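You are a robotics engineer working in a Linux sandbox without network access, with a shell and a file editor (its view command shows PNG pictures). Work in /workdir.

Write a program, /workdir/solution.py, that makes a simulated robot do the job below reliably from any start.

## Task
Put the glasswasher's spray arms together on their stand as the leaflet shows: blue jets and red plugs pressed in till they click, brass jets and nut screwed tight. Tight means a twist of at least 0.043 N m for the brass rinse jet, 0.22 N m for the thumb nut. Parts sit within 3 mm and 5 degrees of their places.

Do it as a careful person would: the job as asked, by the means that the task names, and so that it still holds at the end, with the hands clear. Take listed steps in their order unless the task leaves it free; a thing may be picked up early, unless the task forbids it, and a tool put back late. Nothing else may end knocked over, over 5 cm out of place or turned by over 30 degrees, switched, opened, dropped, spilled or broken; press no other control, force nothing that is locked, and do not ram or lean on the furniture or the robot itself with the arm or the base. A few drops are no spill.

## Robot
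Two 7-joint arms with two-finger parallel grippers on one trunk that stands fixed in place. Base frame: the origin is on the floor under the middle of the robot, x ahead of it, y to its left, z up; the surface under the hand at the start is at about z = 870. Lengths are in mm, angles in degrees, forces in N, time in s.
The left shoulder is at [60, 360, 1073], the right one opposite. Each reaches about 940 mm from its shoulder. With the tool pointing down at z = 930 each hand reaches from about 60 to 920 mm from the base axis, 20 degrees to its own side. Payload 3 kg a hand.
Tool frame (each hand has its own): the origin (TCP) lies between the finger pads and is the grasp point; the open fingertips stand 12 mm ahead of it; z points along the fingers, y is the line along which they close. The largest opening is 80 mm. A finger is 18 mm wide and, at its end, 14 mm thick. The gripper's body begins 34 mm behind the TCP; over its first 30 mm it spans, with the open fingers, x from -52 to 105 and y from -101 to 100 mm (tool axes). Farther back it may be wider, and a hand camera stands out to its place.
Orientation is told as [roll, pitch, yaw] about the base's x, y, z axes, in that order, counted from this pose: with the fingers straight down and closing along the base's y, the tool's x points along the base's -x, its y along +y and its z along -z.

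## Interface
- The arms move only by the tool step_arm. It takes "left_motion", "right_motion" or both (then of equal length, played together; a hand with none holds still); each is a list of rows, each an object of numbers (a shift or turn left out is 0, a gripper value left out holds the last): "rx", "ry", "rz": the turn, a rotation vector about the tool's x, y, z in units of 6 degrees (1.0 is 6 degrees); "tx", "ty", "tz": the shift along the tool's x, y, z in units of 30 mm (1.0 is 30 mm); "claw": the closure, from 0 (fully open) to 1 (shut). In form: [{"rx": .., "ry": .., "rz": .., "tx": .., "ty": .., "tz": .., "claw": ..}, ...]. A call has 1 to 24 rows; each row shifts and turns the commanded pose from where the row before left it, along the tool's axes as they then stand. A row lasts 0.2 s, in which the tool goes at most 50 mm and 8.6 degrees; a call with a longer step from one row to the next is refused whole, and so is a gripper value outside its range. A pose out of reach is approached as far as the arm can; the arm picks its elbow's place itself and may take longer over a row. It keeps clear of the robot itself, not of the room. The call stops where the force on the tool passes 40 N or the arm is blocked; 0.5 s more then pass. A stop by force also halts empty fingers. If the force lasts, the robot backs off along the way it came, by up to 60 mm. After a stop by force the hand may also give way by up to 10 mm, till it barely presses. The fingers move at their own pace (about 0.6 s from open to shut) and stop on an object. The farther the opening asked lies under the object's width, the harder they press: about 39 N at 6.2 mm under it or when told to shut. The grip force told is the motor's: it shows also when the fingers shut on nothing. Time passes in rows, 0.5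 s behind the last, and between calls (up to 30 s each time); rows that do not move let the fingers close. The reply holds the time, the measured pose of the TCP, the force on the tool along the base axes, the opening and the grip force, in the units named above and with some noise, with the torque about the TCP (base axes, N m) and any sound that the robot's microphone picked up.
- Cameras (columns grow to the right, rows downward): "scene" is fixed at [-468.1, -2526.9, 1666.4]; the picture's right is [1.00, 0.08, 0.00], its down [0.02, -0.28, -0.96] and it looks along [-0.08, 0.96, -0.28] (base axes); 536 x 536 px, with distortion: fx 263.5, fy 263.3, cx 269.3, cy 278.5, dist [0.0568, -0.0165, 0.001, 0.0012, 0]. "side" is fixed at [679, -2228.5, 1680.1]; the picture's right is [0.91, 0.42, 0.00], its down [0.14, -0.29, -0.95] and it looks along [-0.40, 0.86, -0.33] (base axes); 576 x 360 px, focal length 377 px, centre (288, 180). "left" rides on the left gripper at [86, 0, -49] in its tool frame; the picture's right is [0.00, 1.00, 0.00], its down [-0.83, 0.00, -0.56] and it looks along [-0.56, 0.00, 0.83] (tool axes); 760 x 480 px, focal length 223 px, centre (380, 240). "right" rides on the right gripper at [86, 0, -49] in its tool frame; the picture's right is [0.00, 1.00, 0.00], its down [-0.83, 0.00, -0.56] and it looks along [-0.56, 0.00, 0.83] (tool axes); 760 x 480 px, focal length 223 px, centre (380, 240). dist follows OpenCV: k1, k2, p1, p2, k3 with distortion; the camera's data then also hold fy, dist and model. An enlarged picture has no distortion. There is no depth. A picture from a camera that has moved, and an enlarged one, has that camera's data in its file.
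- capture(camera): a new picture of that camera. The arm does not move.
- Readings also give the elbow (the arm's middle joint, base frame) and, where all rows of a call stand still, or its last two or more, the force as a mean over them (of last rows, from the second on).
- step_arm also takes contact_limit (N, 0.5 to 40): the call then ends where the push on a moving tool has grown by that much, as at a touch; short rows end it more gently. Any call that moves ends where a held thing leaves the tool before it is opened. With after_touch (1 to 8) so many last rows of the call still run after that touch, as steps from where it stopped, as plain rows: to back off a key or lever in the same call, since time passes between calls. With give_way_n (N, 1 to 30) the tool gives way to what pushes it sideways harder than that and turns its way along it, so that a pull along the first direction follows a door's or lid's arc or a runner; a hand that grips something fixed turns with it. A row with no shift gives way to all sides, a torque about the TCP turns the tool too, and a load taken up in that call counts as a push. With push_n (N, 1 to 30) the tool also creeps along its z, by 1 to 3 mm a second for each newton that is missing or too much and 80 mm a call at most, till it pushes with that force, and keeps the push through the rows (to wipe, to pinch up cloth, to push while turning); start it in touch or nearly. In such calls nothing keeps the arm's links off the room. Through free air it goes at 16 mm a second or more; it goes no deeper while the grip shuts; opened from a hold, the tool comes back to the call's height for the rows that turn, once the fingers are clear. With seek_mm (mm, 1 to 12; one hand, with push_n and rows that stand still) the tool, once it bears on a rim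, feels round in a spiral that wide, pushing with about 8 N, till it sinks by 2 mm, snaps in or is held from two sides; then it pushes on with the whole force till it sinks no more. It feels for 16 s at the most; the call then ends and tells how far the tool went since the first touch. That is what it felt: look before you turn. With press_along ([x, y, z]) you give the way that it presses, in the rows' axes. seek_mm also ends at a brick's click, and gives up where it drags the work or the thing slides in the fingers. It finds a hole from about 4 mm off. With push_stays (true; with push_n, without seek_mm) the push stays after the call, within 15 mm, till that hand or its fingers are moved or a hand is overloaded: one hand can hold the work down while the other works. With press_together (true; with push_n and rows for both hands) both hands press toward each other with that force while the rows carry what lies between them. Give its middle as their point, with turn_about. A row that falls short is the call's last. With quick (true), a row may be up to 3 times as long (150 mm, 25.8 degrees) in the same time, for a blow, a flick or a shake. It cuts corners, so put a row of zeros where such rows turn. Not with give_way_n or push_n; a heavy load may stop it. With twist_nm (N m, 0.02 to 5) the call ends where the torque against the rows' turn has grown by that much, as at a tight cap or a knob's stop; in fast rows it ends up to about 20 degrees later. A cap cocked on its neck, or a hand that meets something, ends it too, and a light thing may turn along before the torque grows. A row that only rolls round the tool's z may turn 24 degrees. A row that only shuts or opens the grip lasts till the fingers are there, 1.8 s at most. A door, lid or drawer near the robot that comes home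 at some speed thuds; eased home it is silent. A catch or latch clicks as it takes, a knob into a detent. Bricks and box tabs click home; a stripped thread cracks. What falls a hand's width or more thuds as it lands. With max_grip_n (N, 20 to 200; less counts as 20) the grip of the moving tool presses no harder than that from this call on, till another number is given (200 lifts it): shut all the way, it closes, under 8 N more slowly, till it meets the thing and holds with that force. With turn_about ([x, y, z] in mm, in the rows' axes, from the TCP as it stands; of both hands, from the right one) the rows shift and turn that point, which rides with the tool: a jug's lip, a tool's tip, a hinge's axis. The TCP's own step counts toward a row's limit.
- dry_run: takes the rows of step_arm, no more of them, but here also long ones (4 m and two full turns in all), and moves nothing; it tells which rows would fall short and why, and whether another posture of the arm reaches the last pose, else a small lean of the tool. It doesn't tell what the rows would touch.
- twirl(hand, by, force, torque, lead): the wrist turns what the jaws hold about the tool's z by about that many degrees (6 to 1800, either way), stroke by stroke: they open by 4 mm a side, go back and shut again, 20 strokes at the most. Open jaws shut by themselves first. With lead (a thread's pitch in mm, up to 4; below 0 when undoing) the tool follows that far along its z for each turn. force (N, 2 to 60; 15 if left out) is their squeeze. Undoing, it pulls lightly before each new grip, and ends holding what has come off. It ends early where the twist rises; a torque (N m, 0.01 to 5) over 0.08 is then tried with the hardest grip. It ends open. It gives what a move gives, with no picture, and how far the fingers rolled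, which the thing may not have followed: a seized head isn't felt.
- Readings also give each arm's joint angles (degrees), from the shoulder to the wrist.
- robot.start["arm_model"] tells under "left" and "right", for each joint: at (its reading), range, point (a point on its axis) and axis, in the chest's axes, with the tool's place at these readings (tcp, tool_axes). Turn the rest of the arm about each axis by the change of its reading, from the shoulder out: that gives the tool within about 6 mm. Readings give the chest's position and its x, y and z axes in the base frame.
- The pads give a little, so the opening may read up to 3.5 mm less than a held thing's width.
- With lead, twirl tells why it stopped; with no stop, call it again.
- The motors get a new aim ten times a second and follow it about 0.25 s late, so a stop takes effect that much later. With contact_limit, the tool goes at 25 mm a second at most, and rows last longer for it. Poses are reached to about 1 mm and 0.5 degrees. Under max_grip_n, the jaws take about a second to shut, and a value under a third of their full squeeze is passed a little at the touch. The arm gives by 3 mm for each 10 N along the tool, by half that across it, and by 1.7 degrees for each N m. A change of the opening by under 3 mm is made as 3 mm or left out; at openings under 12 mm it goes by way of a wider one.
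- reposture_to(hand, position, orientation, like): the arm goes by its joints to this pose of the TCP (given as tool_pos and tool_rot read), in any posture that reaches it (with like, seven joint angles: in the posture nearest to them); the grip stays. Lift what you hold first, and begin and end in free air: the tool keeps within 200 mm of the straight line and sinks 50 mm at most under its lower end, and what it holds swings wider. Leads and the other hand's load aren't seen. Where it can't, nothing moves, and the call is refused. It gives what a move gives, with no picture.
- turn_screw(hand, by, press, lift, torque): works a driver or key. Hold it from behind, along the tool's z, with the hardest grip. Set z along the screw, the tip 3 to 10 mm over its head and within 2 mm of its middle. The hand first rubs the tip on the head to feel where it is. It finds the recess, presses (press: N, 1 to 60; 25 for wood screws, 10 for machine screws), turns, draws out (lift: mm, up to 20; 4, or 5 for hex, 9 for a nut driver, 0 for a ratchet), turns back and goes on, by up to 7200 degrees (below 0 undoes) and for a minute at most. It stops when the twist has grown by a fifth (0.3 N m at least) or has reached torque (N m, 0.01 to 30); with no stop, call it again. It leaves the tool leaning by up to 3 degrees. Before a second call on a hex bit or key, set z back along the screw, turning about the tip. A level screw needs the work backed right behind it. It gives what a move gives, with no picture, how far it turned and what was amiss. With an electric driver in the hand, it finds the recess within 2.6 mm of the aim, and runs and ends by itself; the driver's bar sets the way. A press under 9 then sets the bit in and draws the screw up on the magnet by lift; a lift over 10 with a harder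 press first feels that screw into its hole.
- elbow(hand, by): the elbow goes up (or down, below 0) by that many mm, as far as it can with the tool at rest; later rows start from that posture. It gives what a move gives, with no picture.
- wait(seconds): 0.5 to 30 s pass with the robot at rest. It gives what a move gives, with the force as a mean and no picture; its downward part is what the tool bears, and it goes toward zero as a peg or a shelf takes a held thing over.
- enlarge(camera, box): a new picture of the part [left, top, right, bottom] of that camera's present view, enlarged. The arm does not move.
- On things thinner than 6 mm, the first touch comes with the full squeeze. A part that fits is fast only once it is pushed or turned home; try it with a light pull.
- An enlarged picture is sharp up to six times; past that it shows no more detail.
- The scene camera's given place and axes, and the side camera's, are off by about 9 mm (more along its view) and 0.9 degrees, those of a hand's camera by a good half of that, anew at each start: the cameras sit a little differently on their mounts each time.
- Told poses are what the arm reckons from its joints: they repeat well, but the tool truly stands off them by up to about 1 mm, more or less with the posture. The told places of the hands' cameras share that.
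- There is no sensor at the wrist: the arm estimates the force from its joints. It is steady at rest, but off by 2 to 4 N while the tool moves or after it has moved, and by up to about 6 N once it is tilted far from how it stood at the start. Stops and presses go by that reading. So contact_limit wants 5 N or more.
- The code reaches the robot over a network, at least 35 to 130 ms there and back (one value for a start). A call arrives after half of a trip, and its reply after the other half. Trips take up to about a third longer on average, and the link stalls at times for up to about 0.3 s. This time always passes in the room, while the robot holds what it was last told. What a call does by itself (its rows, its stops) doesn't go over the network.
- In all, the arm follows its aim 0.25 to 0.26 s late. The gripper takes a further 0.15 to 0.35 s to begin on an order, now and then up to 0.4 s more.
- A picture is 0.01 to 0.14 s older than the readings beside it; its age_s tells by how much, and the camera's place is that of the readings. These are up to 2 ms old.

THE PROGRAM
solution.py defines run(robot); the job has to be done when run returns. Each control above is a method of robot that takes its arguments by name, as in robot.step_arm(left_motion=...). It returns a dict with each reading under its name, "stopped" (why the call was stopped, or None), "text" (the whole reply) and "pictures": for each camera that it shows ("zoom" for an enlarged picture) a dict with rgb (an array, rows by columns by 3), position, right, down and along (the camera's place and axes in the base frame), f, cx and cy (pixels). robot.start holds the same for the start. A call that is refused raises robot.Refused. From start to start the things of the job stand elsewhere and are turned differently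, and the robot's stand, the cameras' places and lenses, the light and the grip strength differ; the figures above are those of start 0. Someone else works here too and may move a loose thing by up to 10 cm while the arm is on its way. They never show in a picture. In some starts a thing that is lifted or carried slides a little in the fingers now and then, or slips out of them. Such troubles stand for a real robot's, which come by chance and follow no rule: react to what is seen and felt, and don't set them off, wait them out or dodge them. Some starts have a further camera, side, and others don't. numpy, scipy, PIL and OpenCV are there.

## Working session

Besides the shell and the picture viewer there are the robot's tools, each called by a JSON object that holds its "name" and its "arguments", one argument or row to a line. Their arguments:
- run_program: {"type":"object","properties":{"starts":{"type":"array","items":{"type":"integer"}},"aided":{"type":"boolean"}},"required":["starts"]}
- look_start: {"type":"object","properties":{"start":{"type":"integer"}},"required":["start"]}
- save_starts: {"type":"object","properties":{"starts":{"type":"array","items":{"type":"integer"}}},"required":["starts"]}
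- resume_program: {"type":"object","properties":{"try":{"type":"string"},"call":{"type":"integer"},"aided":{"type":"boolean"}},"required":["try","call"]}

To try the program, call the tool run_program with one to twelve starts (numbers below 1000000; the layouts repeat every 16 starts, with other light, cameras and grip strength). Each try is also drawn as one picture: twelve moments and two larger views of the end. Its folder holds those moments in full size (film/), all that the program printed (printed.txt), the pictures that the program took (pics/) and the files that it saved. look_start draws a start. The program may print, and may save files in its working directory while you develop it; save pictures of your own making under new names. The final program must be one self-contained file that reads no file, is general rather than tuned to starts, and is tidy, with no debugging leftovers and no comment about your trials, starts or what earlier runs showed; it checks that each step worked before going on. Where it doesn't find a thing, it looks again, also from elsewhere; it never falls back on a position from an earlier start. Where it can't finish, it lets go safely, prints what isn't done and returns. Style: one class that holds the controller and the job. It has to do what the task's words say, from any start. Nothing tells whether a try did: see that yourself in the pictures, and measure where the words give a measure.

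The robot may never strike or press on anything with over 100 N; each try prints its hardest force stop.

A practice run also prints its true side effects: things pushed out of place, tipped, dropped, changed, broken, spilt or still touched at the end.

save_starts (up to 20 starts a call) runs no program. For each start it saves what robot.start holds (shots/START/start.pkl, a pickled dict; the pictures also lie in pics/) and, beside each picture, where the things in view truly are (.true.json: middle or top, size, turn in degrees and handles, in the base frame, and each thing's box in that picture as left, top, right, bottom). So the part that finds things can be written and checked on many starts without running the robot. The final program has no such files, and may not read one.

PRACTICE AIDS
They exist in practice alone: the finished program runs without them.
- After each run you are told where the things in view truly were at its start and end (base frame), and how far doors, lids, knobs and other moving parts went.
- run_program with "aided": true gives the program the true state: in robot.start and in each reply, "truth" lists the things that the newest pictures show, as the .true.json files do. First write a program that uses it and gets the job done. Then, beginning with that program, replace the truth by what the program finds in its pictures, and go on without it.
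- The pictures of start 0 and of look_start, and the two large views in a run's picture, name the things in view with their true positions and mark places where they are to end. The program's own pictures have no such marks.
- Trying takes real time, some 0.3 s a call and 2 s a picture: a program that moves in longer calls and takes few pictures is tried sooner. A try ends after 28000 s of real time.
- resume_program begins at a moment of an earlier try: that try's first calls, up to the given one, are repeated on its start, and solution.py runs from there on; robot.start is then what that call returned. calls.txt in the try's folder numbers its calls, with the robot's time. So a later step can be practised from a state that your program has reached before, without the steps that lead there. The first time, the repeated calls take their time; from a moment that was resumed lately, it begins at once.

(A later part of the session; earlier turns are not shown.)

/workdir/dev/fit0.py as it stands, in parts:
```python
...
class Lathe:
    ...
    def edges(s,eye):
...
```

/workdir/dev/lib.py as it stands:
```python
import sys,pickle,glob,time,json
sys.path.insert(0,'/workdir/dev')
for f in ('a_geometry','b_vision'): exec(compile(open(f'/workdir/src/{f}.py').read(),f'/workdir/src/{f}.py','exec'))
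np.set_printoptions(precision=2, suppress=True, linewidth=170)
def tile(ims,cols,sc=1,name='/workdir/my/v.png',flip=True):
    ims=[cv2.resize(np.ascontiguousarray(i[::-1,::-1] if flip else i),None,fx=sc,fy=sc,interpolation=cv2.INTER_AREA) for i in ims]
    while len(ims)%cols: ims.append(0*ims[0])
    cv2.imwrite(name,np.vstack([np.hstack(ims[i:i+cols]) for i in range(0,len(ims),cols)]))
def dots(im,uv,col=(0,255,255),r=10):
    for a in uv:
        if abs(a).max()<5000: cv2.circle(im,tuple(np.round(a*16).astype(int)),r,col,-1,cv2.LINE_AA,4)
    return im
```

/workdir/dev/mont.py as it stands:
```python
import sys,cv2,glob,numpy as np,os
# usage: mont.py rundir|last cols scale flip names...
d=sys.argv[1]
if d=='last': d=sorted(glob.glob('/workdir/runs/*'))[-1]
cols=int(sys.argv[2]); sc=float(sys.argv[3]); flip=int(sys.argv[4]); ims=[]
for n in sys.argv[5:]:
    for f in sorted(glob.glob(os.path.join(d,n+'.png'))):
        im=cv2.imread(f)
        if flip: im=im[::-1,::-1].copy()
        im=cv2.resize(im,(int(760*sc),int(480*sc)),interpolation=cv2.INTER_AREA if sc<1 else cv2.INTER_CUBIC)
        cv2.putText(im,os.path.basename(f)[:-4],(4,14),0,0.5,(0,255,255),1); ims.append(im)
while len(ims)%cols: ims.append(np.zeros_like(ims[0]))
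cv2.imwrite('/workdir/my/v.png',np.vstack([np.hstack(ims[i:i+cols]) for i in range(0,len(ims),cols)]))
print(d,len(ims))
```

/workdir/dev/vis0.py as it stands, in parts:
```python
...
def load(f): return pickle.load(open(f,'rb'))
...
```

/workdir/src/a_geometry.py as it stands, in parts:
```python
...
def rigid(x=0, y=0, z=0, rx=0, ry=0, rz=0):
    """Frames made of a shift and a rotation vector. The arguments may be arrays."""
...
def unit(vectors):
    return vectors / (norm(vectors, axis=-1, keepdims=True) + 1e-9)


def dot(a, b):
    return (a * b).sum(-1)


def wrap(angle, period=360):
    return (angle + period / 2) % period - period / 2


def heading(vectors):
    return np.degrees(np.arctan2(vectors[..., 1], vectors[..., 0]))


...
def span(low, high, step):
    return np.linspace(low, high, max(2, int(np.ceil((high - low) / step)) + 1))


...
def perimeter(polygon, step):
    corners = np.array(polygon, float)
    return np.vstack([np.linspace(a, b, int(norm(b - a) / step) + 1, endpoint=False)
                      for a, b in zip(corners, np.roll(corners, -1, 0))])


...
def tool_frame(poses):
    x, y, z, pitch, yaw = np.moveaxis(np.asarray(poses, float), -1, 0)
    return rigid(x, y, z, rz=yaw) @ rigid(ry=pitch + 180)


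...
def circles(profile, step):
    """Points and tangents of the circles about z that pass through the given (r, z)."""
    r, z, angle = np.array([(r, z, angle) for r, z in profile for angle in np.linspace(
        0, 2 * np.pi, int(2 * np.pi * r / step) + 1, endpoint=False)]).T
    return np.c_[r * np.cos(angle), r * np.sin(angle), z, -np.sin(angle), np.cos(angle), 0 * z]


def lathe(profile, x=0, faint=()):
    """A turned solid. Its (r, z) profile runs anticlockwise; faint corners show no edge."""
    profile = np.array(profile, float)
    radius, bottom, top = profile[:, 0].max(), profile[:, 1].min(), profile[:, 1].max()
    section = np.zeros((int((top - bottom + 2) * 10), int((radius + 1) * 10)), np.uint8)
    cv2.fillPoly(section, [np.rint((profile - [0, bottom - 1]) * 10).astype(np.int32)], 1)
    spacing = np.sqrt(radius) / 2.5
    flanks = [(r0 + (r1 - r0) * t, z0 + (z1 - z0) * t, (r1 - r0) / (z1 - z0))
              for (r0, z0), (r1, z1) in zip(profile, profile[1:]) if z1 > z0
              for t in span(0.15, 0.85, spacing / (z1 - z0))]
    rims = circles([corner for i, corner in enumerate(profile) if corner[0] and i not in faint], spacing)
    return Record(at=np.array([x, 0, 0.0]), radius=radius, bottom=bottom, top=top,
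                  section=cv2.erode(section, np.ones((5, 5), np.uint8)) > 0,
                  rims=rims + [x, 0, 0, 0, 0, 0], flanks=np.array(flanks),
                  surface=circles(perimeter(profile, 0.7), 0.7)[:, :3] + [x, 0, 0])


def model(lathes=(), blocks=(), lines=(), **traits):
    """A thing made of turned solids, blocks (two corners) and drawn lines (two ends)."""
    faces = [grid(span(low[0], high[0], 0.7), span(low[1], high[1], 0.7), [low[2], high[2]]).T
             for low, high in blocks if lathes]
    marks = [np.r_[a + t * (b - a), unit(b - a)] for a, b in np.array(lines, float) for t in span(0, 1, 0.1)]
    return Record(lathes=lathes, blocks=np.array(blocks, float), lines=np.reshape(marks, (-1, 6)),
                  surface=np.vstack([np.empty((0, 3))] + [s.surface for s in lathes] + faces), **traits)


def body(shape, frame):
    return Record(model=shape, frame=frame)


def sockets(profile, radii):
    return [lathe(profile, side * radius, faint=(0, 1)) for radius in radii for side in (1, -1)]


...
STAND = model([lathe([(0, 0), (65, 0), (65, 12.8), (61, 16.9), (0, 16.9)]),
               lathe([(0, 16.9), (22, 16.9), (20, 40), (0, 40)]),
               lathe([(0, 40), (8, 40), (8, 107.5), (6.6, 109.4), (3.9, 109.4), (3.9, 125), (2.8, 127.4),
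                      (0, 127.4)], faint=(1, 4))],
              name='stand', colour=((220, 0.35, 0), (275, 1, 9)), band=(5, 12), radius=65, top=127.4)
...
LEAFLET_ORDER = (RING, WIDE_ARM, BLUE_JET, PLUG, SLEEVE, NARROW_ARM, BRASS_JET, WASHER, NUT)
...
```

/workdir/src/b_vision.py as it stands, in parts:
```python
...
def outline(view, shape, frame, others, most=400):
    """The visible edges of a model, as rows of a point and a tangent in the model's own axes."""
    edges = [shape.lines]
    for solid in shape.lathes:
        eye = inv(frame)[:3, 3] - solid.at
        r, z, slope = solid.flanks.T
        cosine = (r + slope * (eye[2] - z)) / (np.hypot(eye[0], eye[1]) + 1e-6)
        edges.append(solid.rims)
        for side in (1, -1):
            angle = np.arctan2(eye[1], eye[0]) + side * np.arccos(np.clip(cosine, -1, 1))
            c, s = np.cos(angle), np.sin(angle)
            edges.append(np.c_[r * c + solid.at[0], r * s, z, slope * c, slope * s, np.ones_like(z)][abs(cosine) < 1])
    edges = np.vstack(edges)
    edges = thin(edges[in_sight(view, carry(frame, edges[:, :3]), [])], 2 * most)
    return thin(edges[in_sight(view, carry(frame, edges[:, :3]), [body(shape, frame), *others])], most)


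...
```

{"name": "run_program", "arguments": {
  "starts": [0]
}}

```text
start 0: the program ran to its end; ended at 177 s after 90 calls; force stops 0; side effects: none; picture: runs/017_start0/film.png
truly, at the start (base frame, mm): thrust ring middle [710.0, -100.0, 891.0], turned -90.0 degrees; wide wash arm middle [846.0, 256.0, 889.0], turned -82.0 degrees; spacer sleeve middle [710.0, -165.0, 889.0], turned -90.0 degrees; narrow rinse arm middle [840.0, -155.0, 887.0], turned -90.0 degrees; spindle washer middle [710.0, -225.0, 888.0], turned -90.0 degrees; push-in jet middle [643.0, 241.0, 885.0], turned 26.0 degrees; push-in jet middle [633.0, 287.0, 885.0], turned 180.0 degrees; push-in jet middle [758.0, 161.0, 885.0], turned -103.0 degrees; push-in jet middle [640.0, 184.0, 885.0], turned 179.0 degrees; push-in jet middle [608.0, 220.0, 879.0], turned -159.0 degrees; push-in jet middle [794.0, 54.0, 885.0], turned 173.0 degrees; flush plug middle [715.0, 325.0, 889.0], turned -90.0 degrees; flush plug middle [770.0, 325.0, 889.0], turned -90.0 degrees; brass rinse jet middle [863.0, 14.0, 885.0], turned -146.0 degrees; brass rinse jet middle [929.0, -193.0, 877.0], turned -35.0 degrees; brass rinse jet middle [622.0, -242.0, 885.0], turned -81.0 degrees
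truly, at the end (base frame, mm): thrust ring middle [710.0, -100.0, 891.0], turned -90.0 degrees; wide wash arm middle [846.0, 256.0, 889.0], turned -82.0 degrees; spacer sleeve middle [710.0, -165.0, 889.0], turned -90.0 degrees; narrow rinse arm middle [840.0, -155.0, 887.0], turned -90.0 degrees; spindle washer middle [710.0, -225.0, 888.0], turned -90.0 degrees; push-in jet middle [643.0, 241.0, 885.0], turned 26.0 degrees; push-in jet middle [633.0, 287.0, 885.0], turned 180.0 degrees; push-in jet middle [758.0, 161.0, 885.0], turned -103.0 degrees; push-in jet middle [640.0, 184.0, 885.0], turned 179.0 degrees; push-in jet middle [608.0, 220.0, 879.0], turned -159.0 degrees; push-in jet middle [794.0, 54.0, 885.0], turned 173.0 degrees; flush plug middle [715.0, 325.0, 889.0], turned -90.0 degrees; flush plug middle [770.0, 325.0, 889.0], turned -90.0 degrees; brass rinse jet middle [863.0, 14.0, 885.0], turned -146.0 degrees; brass rinse jet middle [929.0, -193.0, 877.0], turned -35.0 degrees; brass rinse jet middle [622.0, -242.0, 885.0], turned -81.0 degrees
 mv left [ 560.  150. 1060.    0.    0.    0.] err [ -66.4 -137.2   27.5   -0.9   -4.2   65.2] F [-1.8, 2.1, -0.1] w 79.9 None {'time_s': 167.0, 'left hand out of reach, approached as far as the arm can': 'row 1 (row 1: joint 2, 7 at its end (1 is at the shoulder); short by 15.0 mm and 6.0 degrees)'}
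 mv right [ 560. -200. 1230.    0.  -70.   90.] err [-0.2 -0.7 -0.2 -0.2 -0.1  0.1] F [-2.0, -3.0, -2.2] w 79.9 None {'time_s': 171.2}
 mv left [ 560.  150. 1060.    0.    0.   90.] err [-0.7  0.5 -0.4 -0.1  0.   0.2] F [-0.4, 0.6, 1.7] w 79.9 None {'time_s': 173.0}
 mv right [ 780. -100. 1250.    0.  -70.  135.] err [-68.6 -32.3  -6.5  -0.2   0.  -14.1] F [0.7, -1.3, -0.3] w 79.9 None {'time_s': 174.8, 'right hand out of reach, approached as far as the arm can': 'row 5 (row 5: the arm is stretched; short by 5.0 mm and 1.0 degrees)'}
 mv right [ 560. -300. 1230.    0.  -70.   90.] err [ 0.1  0.1  0.5 -0.2  0.   0.2] F [0.3, -1.7, -3.0] w 79.9 None {'time_s': 177.2}
```

```bash
cd /workdir; python dev/mont.py last 2 1 1 w0 w1; python - <<'E'
import pickle,numpy as np
np.set_printoptions(precision=0, suppress=True, linewidth=200)
for h,q,t,j,e,ts in pickle.load(open('runs/017_start0/log.pkl','rb')): print(h[0],t[[0,1,4,5]],'err',round(abs(q-t).max()),np.array(j),np.array(e),ts)
E
```

```text
/workdir/runs/017_start0 2
l [470 150  50 -60] err 1 [ 24.  14.  14. 101. -21. 112. -20.] [ 195.  279. 1359.] 5.4
l [ 470  150   50 -100] err 1 [ 26.   1.  18. 121. -40.  92. -44.] [ 123.  301. 1388.] 7.2
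l [ 470  150   50 -140] err 0 [ 26. -17.  15. 143. -55.  59. -67.] [  35.  349. 1398.] 9.0
l [ 470  150   50 -180] err 0 [ 24. -26.   2. 155. -78.  19. -85.] [  -1.  384. 1393.] 10.8
l [ 470  150   50 -215] err 1 [  51.  -20.  -38.  144. -127.   -9.  -75.] [  69.  431. 1392.] 12.4
l [ 470  150   50 -140] err 1 [  9. -19.  32. 144. -50.  55. -70.] [  15.  323. 1394.] 15.2
l [470 150  50 -60] err 1 [  7.  16.  33. 101. -24. 114. -17.] [ 209.  297. 1357.] 18.2
l [470 150  50   0] err 0 [ -0.  16.  22. 100.  12. 112.  23.] [ 221.  330. 1355.] 20.7
l [470 150  50  45] err 1 [ -6.   1.  16. 121.  39.  92.  45.] [ 146.  346. 1388.] 22.7
l [470 150  50  90] err 0 [ -9. -19.  20. 144.  66.  64.  64.] [  35.  328. 1397.] 24.7
l [470 150 -40  60] err 0 [-23. -23.  60. 135. -23.  62. 106.] [   8.  260. 1380.] 28.1
l [470 150 -40   0] err 1 [  3. -29.  25. 158. -26.  14.  53.] [ -32.  330. 1385.] 30.5
l [470 150 -40 -45] err 1 [ 58. -32. -37. 160. -14.   9. -13.] [  43.  479. 1376.] 32.5
l [470 150 -40 -90] err 0 [ 87. -51. -68. 147. -14.  39. -58.] [ 125.  589. 1297.] 34.5
l [ 470  150  -40 -135] err 1 [108. -57. -79. 125. -15.  76. -90.] [ 218.  577. 1259.] 36.5
l [ 470  150  -40 -180] err 1 [ 131.  -59.  -85.  105.  -24.  108. -119.] [ 296.  507. 1243.] 38.6
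l [470 150 -40 -90] err 1 [ 87. -50. -67. 148. -14.  39. -58.] [ 123.  585. 1301.] 41.8
l [640 220  50 -60] err 1 [ 60.  51. -60.  70.   1. 110. -60.] [ 257.  159. 1239.] 45.4
l [ 640  220   50 -100] err 1 [ 84.  34. -68. 104. -20.  71. -74.] [ 158.  167. 1318.] 47.2
l [ 640  220   50 -140] err 0 [106.  14. -88. 127. -52.  37. -81.] [ 118.  262. 1379.] 49.0
l [ 640  220   50 -180] err 1 [ 109.    6. -103.  132.  -80.    0.  -92.] [ 132.  322. 1389.] 51.2
l [ 640  220   50 -215] err 0 [ 101.  -40.  -93.  132.  -73.    8. -154.] [ 180.  546. 1313.] 53.1
l [ 640  220   50 -140] err 1 [104.  10. -86. 126. -55.  40. -78.] [ 124.  279. 1383.] 56.1
l [640 220  50 -60] err 1 [ 60.  51. -59.  70.   1. 110. -59.] [ 257.  160. 1240.] 59.2
l [640 220  50  45] err 74 [ 30.  63. -42.  28.  15. 142. -28.] [ 356.  255. 1163.] 61.2
l [640 220  50  90] err 117 [ 27.  64. -39.  24.  16. 144. -26.] [ 361.  264. 1155.] 62.1
l [640 220 -40  60] err 0 [ 94.  23. -78. 117. -21.  52.  92.] [ 130.  213. 1356.] 66.5
l [640 220 -40   0] err 0 [ 133.    5. -122.  136.  -25.    9.   37.] [ 121.  323. 1392.] 69.0
l [640 220 -40 -45] err 1 [ 146.    3. -134.  130.   56.   27.  -77.] [ 126.  333. 1392.] 71.0
l [640 220 -40 -90] err 1 [ 134.  -12. -127.  114.   35.   60. -102.] [ 186.  397. 1372.] 73.0
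l [ 640  220  -40 -135] err 1 [ 145.  -35. -129.   86.    8.   93. -121.] [ 279.  435. 1303.] 75.0
l [ 640  220  -40 -180] err 1 [ 160.  -52. -122.   58.  -22.  124. -148.] [ 344.  386. 1232.] 77.0
l [640 220 -40 -90] err 1 [ 122.  -17. -113.  114.   29.   57.  -99.] [ 189.  425. 1366.] 80.2
l [ 820  250   50 -140] err 1 [ 153.  -42. -123.   88.  -90.   68.  -84.] [ 308.  407. 1280.] 84.0
l [ 820  250   50 -180] err 1 [ 135.  -45. -114.   97.  -94.   33. -114.] [ 289.  483. 1271.] 85.8
l [ 820  250   50 -215] err 1 [ 126.  -66. -101.   96.  -70.   28. -175.] [ 298.  552. 1189.] 87.7
l [ 820  250   50 -140] err 1 [ 154.  -41. -124.   88.  -89.   67.  -83.] [ 308.  405. 1281.] 90.6
l [820 250  50  90] err 160 [ 164.  -74.  -91.   63. -123.  115.  -76.] [ 375.  365. 1161.] 93.2
l [820 250 -40  60] err 81 [ 163.  -71.  -92.   41.  -77.  104. -194.] [ 370.  368. 1175.] 98.5
l [820 250 -40   0] err 139 [ 164.  -71.  -92.   40.  -77.  105. -197.] [ 370.  364. 1174.] 99.3
l [820 250 -40 -45] err 165 [ 157.  -73.  -86.   56.  -92.  104. -209.] [ 368.  402. 1173.] 101.3
l [820 250 -40 -90] err 150 [ 157.  -73.  -86.   56.  -92.  105. -209.] [ 368.  401. 1173.] 103.0
l [820 250 -40 -90] err 140 [ 163.  -72.  -88.   47.  -92.  109. -203.] [ 371.  367. 1174.] 104.0
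l [ 520  -80   50 -100] err 90 [164. -61. -87.  94. -89. 112. -61.] [ 347.  359. 1229.] 107.8
l [ 520  -80   50 -140] err 88 [164. -56. -91.  94. -84. 108. -61.] [ 336.  355. 1247.] 108.6
l [ 520  -80   50 -180] err 1 [ 154.  -54.  -84.  120. -106.   84.  -78.] [ 322.  394. 1264.] 110.8
l [ 520  -80   50 -215] err 0 [ 142.  -66.  -83.  127. -114.   56. -108.] [ 334.  472. 1212.] 112.4
l [ 520  -80   50 -140] err 25 [ 164.  -52.  -88.  113. -101.   96.  -69.] [ 321.  351. 1269.] 114.6
l [520 -80  50  45] err 150 [ 164.  -52.  -88.  113. -100.   96.  -68.] [ 321.  351. 1270.] 116.3
l [520 -80  50  90] err 1 [ 140.  -85.  -84.  120.  -72.   44. -194.] [ 354.  497. 1110.] 120.1
l [520 -80 -40  60] err 38 [ 164.  -64.  -84.   92.  -64.   95. -209.] [ 352.  360. 1220.] 122.5
l [520 -80 -40   0] err 72 [ 164.  -65.  -83.   93.  -66.   96. -209.] [ 354.  361. 1215.] 123.3
l [520 -80 -40 -45] err 117 [ 164.  -67.  -82.   93.  -68.   98. -209.] [ 358.  362. 1207.] 124.1
l [520 -80 -40 -90] err 161 [ 164.  -68.  -81.   94.  -69.   99. -209.] [ 359.  363. 1203.] 124.9
l [ 520  -80  -40 -135] err 155 [ 164.  -71.  -78.   95.  -73.  101. -209.] [ 365.  365. 1190.] 126.6
l [ 520  -80  -40 -180] err 102 [ 164.  -54.  -91.   94.  -58.   91. -206.] [ 331.  353. 1256.] 127.6
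l [520 -80 -40 -90] err 169 [ 164.  -56.  -90.   94.  -59.   92. -204.] [ 333.  355. 1252.] 129.2
r [ 640 -220   50   60] err 10 [ -4.  40.  43.  70. -46. 124. -26.] [ 315. -322. 1274.] 134.9
r [ 640 -220   50  100] err 33 [-19.  57.  79.  74. -73. 136. -23.] [ 346. -374. 1231.] 136.9
r [ 640 -220   50  140] err 73 [-19.  57.  79.  74. -73. 136. -23.] [ 346. -374. 1231.] 137.7
r [ 640 -220   50  180] err 113 [-19.  57.  79.  74. -73. 136. -23.] [ 346. -374. 1231.] 138.5
r [ 640 -220   50  215] err 148 [-19.  57.  79.  74. -73. 136. -23.] [ 346. -374. 1231.] 139.3
r [ 640 -220   50  140] err 73 [-19.  57.  79.  74. -73. 136. -23.] [ 346. -374. 1231.] 140.2
r [ 640 -220   50   60] err 1 [-12.  59.  74.  63. -72. 140. -21.] [ 354. -343. 1215.] 141.2
r [ 640 -220   50  -45] err 77 [  5.  67.  62.  25. -62. 150.  -9.] [ 359. -263. 1162.] 142.9
r [ 640 -220   50  -90] err 118 [  3.  66.  60.  26. -56. 149.  -4.] [ 361. -272. 1165.] 144.4
r [ 640 -220  -40  -60] err 2 [-45.  22.  77. 112. -65.  78. 116.] [ 215. -400. 1358.] 148.7
r [ 640 -220  -40    0] err 1 [-78.  36.  97. 129. -84.  40.  71.] [ 178. -516. 1334.] 151.1
r [ 640 -220  -40   45] err 1 [-77.  63.  96. 128. -70.  38.   7.] [ 201. -612. 1226.] 153.1
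r [ 640 -220  -40   90] err 1 [-68.  80. 100. 112. -48.  67. -49.] [ 252. -616. 1140.] 155.1
r [ 640 -220  -40  135] err 0 [-48.  80. 101.  84. -40. 104. -88.] [ 325. -537. 1142.] 157.1
r [ 640 -220  -40  180] err 0 [ -24.   72.   93.   54.  -49.  135. -135.] [ 368. -407. 1172.] 159.1
r [ 640 -220  -40   90] err 1 [-68.  80. 100. 112. -48.  68. -48.] [ 253. -615. 1141.] 162.3
```

View /workdir/my/v.png

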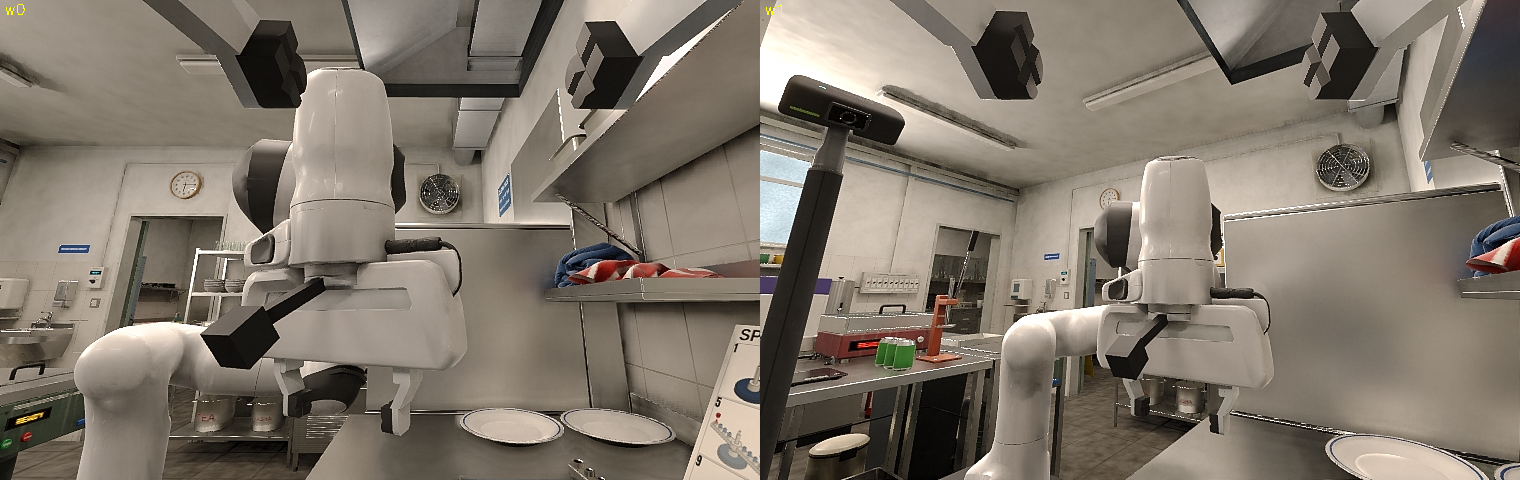

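```bash
cd /workdir/src; python - <<'E'
import re
s=open('a_geometry.py').read()
s=s.replace("""                  rims=rims + [x, 0, 0, 0, 0, 0], flanks=np.array(flanks),
                  surface=circles(perimeter(profile, 0.7), 0.7)[:, :3] + [x, 0, 0])""","""                  rims=rims, flanks=np.array(flanks), surface=circles(perimeter(profile, 0.7), 0.7)[:, :3])""")
s=s.replace("[s.surface for s in lathes]","[s.surface + s.at for s in lathes]")
s=s.replace('''def body(shape, frame):
    return Record(model=shape, frame=frame)
''','''def body(shape, frame):
    return Record(model=shape, frame=frame)


def position(thing):
    return thing.frame[:3, 3]
''')
s+='''
# Blocks on the board as (x from, x to, y from, y to, top), relative to the foot of the stand.
TABLE_TOP = -8
BOARD = ((-90, 190, -360, 345, 0),
         (54, 76, -300, -150, 9), (-1, 21, 150, 260, 9), (54, 76, 150, 260, 9),
         (-5, 25, 285, 315, 9), (50, 80, 285, 315, 9), (-6, 16, -136, -114, 9), (-3, 13, -258, -242, 9))
PINS = ((-3, 13, -133, -117, 17), (1, 9, -254, -246, 16))
# The bench round the board holds bottles, cloths and plates. The hands stay over these blocks.
KEEP_OUT = ((185, 700, -900, -325, 285), (275, 700, -900, 900, 160), (-250, 700, 440, 900, 30))
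LEAFLET_LEAN, LEAFLET_HEIGHT = 31, 268


# ---------------------------------------------------------------- the robot's shape

SIDES = {'left': 1, 'right': -1}
CAMERA_MOUNT = rigid(86, 0, -49, ry=-34.17) @ rigid(rz=90)
PAD_HALF_WIDTH, PAD_TOP, PAD_TIP, FULL_OPENING = 8.75, -5.3, 12.3, 80


def extrusion(polygon, low, high, step, jaw=False):
    """Points of an (x, z) outline drawn out along y. A last column tells how they move with the jaws."""
    points = np.array([(x, y, z, jaw) for x, z in perimeter(polygon, step) for y in span(low, high, step)])
    return np.vstack([points, points * [1, -1, 1, -1]])


def rectangle(x0, x1, z0, z1):
    return (x0, z0), (x1, z0), (x1, z1), (x0, z1)


FINGERTIPS = extrusion(rectangle(-PAD_HALF_WIDTH, PAD_HALF_WIDTH, PAD_TOP, PAD_TIP), 0, 14.2, 2.5, True)
HAND = np.vstack([
    extrusion(rectangle(-7, 7, -22, -10), 11, 18, 8, True),
    extrusion(rectangle(-8, 8, -34, -20), 12, 25, 8, True),
    extrusion([(-15, -34), (15, -34), (26, -90), (-26, -90)], 0, 88, 9),
    extrusion([(-17, -46), (17, -46), (26, -90), (-26, -90)], 94, 99, 9),
    extrusion(rectangle(-52, -30, -84, -46), 0, 15, 9),
    extrusion([(72, -54), (93, -40), (105, -57), (84, -72)], 0, 18, 9)])


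def jaws(opening):
    """The hand as its own camera sees it, with the edges of the pads as lines."""
    inner, half = opening / 2, PAD_HALF_WIDTH
    blocks = [((-9.5, inner - 0.3, -6), (9.5, inner + 15, 13)), ((-11, inner + 6, -34), (11, inner + 28, -5))]
    lines = [((half, inner + 9.4, -4), (half, inner + 9.4, 7)),
             ((1 - half, inner + 8.4, PAD_TOP), (half - 1, inner + 8.4, PAD_TOP)),
             ((-half, inner + 1.5, PAD_TOP), (-half, inner + 7, PAD_TOP)),
             ((half, inner + 3, PAD_TOP), (half, inner + 8, PAD_TOP)),
             ((half, inner + 2, 9.3), (half, inner + 8, 9.3))]
    blocks, lines = (np.vstack([pairs, np.multiply(pairs, [1, -1, 1])]) for pairs in (blocks, lines))
    return model(blocks=[*blocks, ((-17, -101, -90), (17, 101, -33))]), model(lines=lines)


def posture(hand, poses):
    """The arm with its elbow up: its room to the nearest limit, and points on its wrist and forearm."""
    def across(vectors, axes):
        return unit(vectors - axes * dot(vectors, axes)[..., None])

    frames, shoulder = tool_frame(poses), np.array([60, 360 * SIDES[hand], 1073])
    axis = frames[..., :3, 2]
    flange = frames[..., :3, 3] - 207 * axis
    forearm = unit(flange - shoulder)
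    for _ in range(4):
        inward = -across(forearm, axis)
        wrist = flange + 88 * inward
        line, reach = unit(wrist - shoulder), norm(wrist - shoulder, axis=-1)
        bend = np.arccos(np.clip((reach ** 2 + 393 ** 2 - 327 ** 2) / (2 * 393 * reach), -1, 1))[..., None] + 0.21
        forearm = line * np.cos(bend) - across(np.array([0, 0, 1.0]), line) * np.sin(bend)
    hinge, azimuth = np.cross(inward, axis), heading(line)
    joint5 = np.degrees(np.arccos(np.clip(dot(hinge, unit(np.cross(line, [0, 0, 1.0]))), -1, 1)))
    joint6 = np.degrees(np.arctan2(-dot(forearm, inward), dot(forearm, axis)))
    joint7 = np.degrees(np.arctan2(dot(inward, frames[..., :3, 1]), dot(inward, frames[..., :3, 0])))
    nominal = poses[..., 4] - azimuth
    joint7 = SIDES[hand] * (nominal + wrap(joint7 - nominal))
    room = np.min([708 - reach, reach - 270, 115 - joint5, 2 * (joint6 - 10), joint7 + 197, 107 - joint7], 0)
    centres = ([flange + step * axis for step in (-20, 30, 75)]
               + [wrist + side * hinge - back * forearm for side in (-70, 0, 70) for back in (0, 60)]
               + [wrist - back * forearm for back in (120, 180, 240, 300)])
    return room, np.stack(centres, -2)
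'''
open('a_geometry.py','w').write(s)
s=open('b_vision.py').read()
s=s.replace("        edges.append(solid.rims)\n","        own = [solid.rims]\n")
s=s.replace("            edges.append(np.c_[r * c + solid.at[0], r * s, z, slope * c, slope * s, np.ones_like(z)][abs(cosine) < 1])\n","            own.append(np.c_[r * c, r * s, z, slope * c, slope * s, np.ones_like(z)][abs(cosine) < 1])\n        edges.append(np.vstack(own) + np.r_[solid.at, 0, 0, 0])\n")
open('b_vision.py','w').write(s)
E
cd /workdir; cat > dev/t5.py <<'E'
from lib import *
import inspect
src=open('/workdir/src/a_geometry.py').read()
src=src[src.index('def posture'):].replace('return room, np.stack(centres, -2)','return reach,joint5,joint6,joint7,room')
exec(src)
for h,q,t,j,e,ts in pickle.load(open('/workdir/runs/017_start0/log.pkl','rb'))[:33]:
    print(h[0],t[[0,1,4,5]],np.round(j),np.round(posture(h,q[[0,1,2,4,5]])))
print(np.round(posture('left',np.array([604.8,179.9,1211.9,0,0]))),np.round(posture('right',np.array([481.1,-211.8,1211.1,0,0]))))
print(len(FINGERTIPS),len(HAND),[len(k.surface) for k in LEAFLET_ORDER],len(STAND.surface))
E
python dev/t5.py
```

```text
l [470 150  50 -60] [ 24.  14.  14. 101. -21. 112. -20.] [573.  19. 111. -23.  96.]
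l [ 470  150   50 -100] [ 26.   1.  18. 121. -40.  92. -44.] [492.  40.  92. -44.  75.]
l [ 470  150   50 -140] [ 26. -17.  15. 143. -55.  59. -67.] [385.  59.  62. -64.  56.]
l [ 470  150   50 -180] [ 24. -26.   2. 155. -78.  19. -85.] [327.  86.  19. -78.  18.]
l [ 470  150   50 -215] [  51.  -20.  -38.  144. -127.   -9.  -75.] [ 403.  157.   -6. -341. -144.]
l [ 470  150   50 -140] [  9. -19.  32. 144. -50.  55. -70.] [385.  59.  62. -64.  56.]
l [470 150  50 -60] [  7.  16.  33. 101. -24. 114. -17.] [573.  19. 111. -23.  96.]
l [470 150  50   0] [ -0.  16.  22. 100.  12. 112.  23.] [580.  16. 113.  19.  88.]
l [470 150  50  45] [ -6.   1.  16. 121.  39.  92.  45.] [493.  39.  92.  44.  63.]
l [470 150  50  90] [ -9. -19.  20. 144.  66.  64.  64.] [374.  62.  58.  66.  41.]
l [470 150 -40  60] [-23. -23.  60. 135. -23.  62. 106.] [435.  42.  72. 120. -13.]
l [470 150 -40   0] [  3. -29.  25. 158. -26.  14.  53.] [324.  58.  21.  77.  23.]
l [470 150 -40 -45] [ 58. -32. -37. 160. -14.   9. -13.] [322.  62.  12. -70.   4.]
l [470 150 -40 -90] [ 87. -51. -68. 147. -14.  39. -58.] [ 381.   50.   55. -105.   65.]
l [ 470  150  -40 -135] [108. -57. -79. 125. -15.  76. -90.] [ 481.   34.   85. -133.   64.]
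l [ 470  150  -40 -180] [ 131.  -59.  -85.  105.  -24.  108. -119.] [ 556.   14.  103. -161.   36.]
l [470 150 -40 -90] [ 87. -50. -67. 148. -14.  39. -58.] [ 380.   50.   54. -104.   65.]
l [640 220  50 -60] [ 60.  51. -60.  70.   1. 110. -60.] [672.  30. 116. -39.  36.]
l [ 640  220   50 -100] [ 84.  34. -68. 104. -20.  71. -74.] [575.  47.  85. -57.  68.]
l [ 640  220   50 -140] [106.  14. -88. 127. -52.  37. -81.] [475.  66.  48. -73.  49.]
l [ 640  220   50 -180] [ 109.    6. -103.  132.  -80.    0.  -92.] [505. 131.  -1. -42. -21.]
l [ 640  220   50 -215] [ 101.  -40.  -93.  132.  -73.    8. -154.] [ 465.   96.   13. -289.  -92.]
l [ 640  220   50 -140] [104.  10. -86. 126. -55.  40. -78.] [476.  66.  49. -73.  49.]
l [640 220  50 -60] [ 60.  51. -59.  70.   1. 110. -59.] [674.  30. 116. -39.  34.]
l [640 220  50  45] [ 30.  63. -42.  28.  15. 142. -28.] [719.  13. 141. -17. -11.]
l [640 220  50  90] [ 27.  64. -39.  24.  16. 144. -26.] [719.  11. 140. -15. -11.]
l [640 220 -40  60] [ 94.  23. -78. 117. -21.  52.  92.] [523.  46.  63. 107.  -0.]
l [640 220 -40   0] [ 133.    5. -122.  136.  -25.    9.   37.] [443.  56.  10.  63.   1.]
l [640 220 -40 -45] [ 146.    3. -134.  130.   56.   27.  -77.] [451.  55.  26. -78.  32.]
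l [640 220 -40 -90] [ 134.  -12. -127.  114.   35.   60. -102.] [ 527.   45.   65. -108.   70.]
l [ 640  220  -40 -135] [ 145.  -35. -129.   86.    8.   93. -121.] [ 632.   29.   99. -135.   62.]
l [ 640  220  -40 -180] [ 160.  -52. -122.   58.  -22.  124. -148.] [ 692.    8.  121. -167.   16.]
l [640 220 -40 -90] [ 122.  -17. -113.  114.   29.   57.  -99.] [ 529.   45.   65. -109.   70.]
[596.   0.  83.  18.  89.] [498.   0.  81.  19.  88.]
448 868 [6319, 63794, 2306, 3472, 7953, 32735, 2302, 3174, 8318] 88795
```

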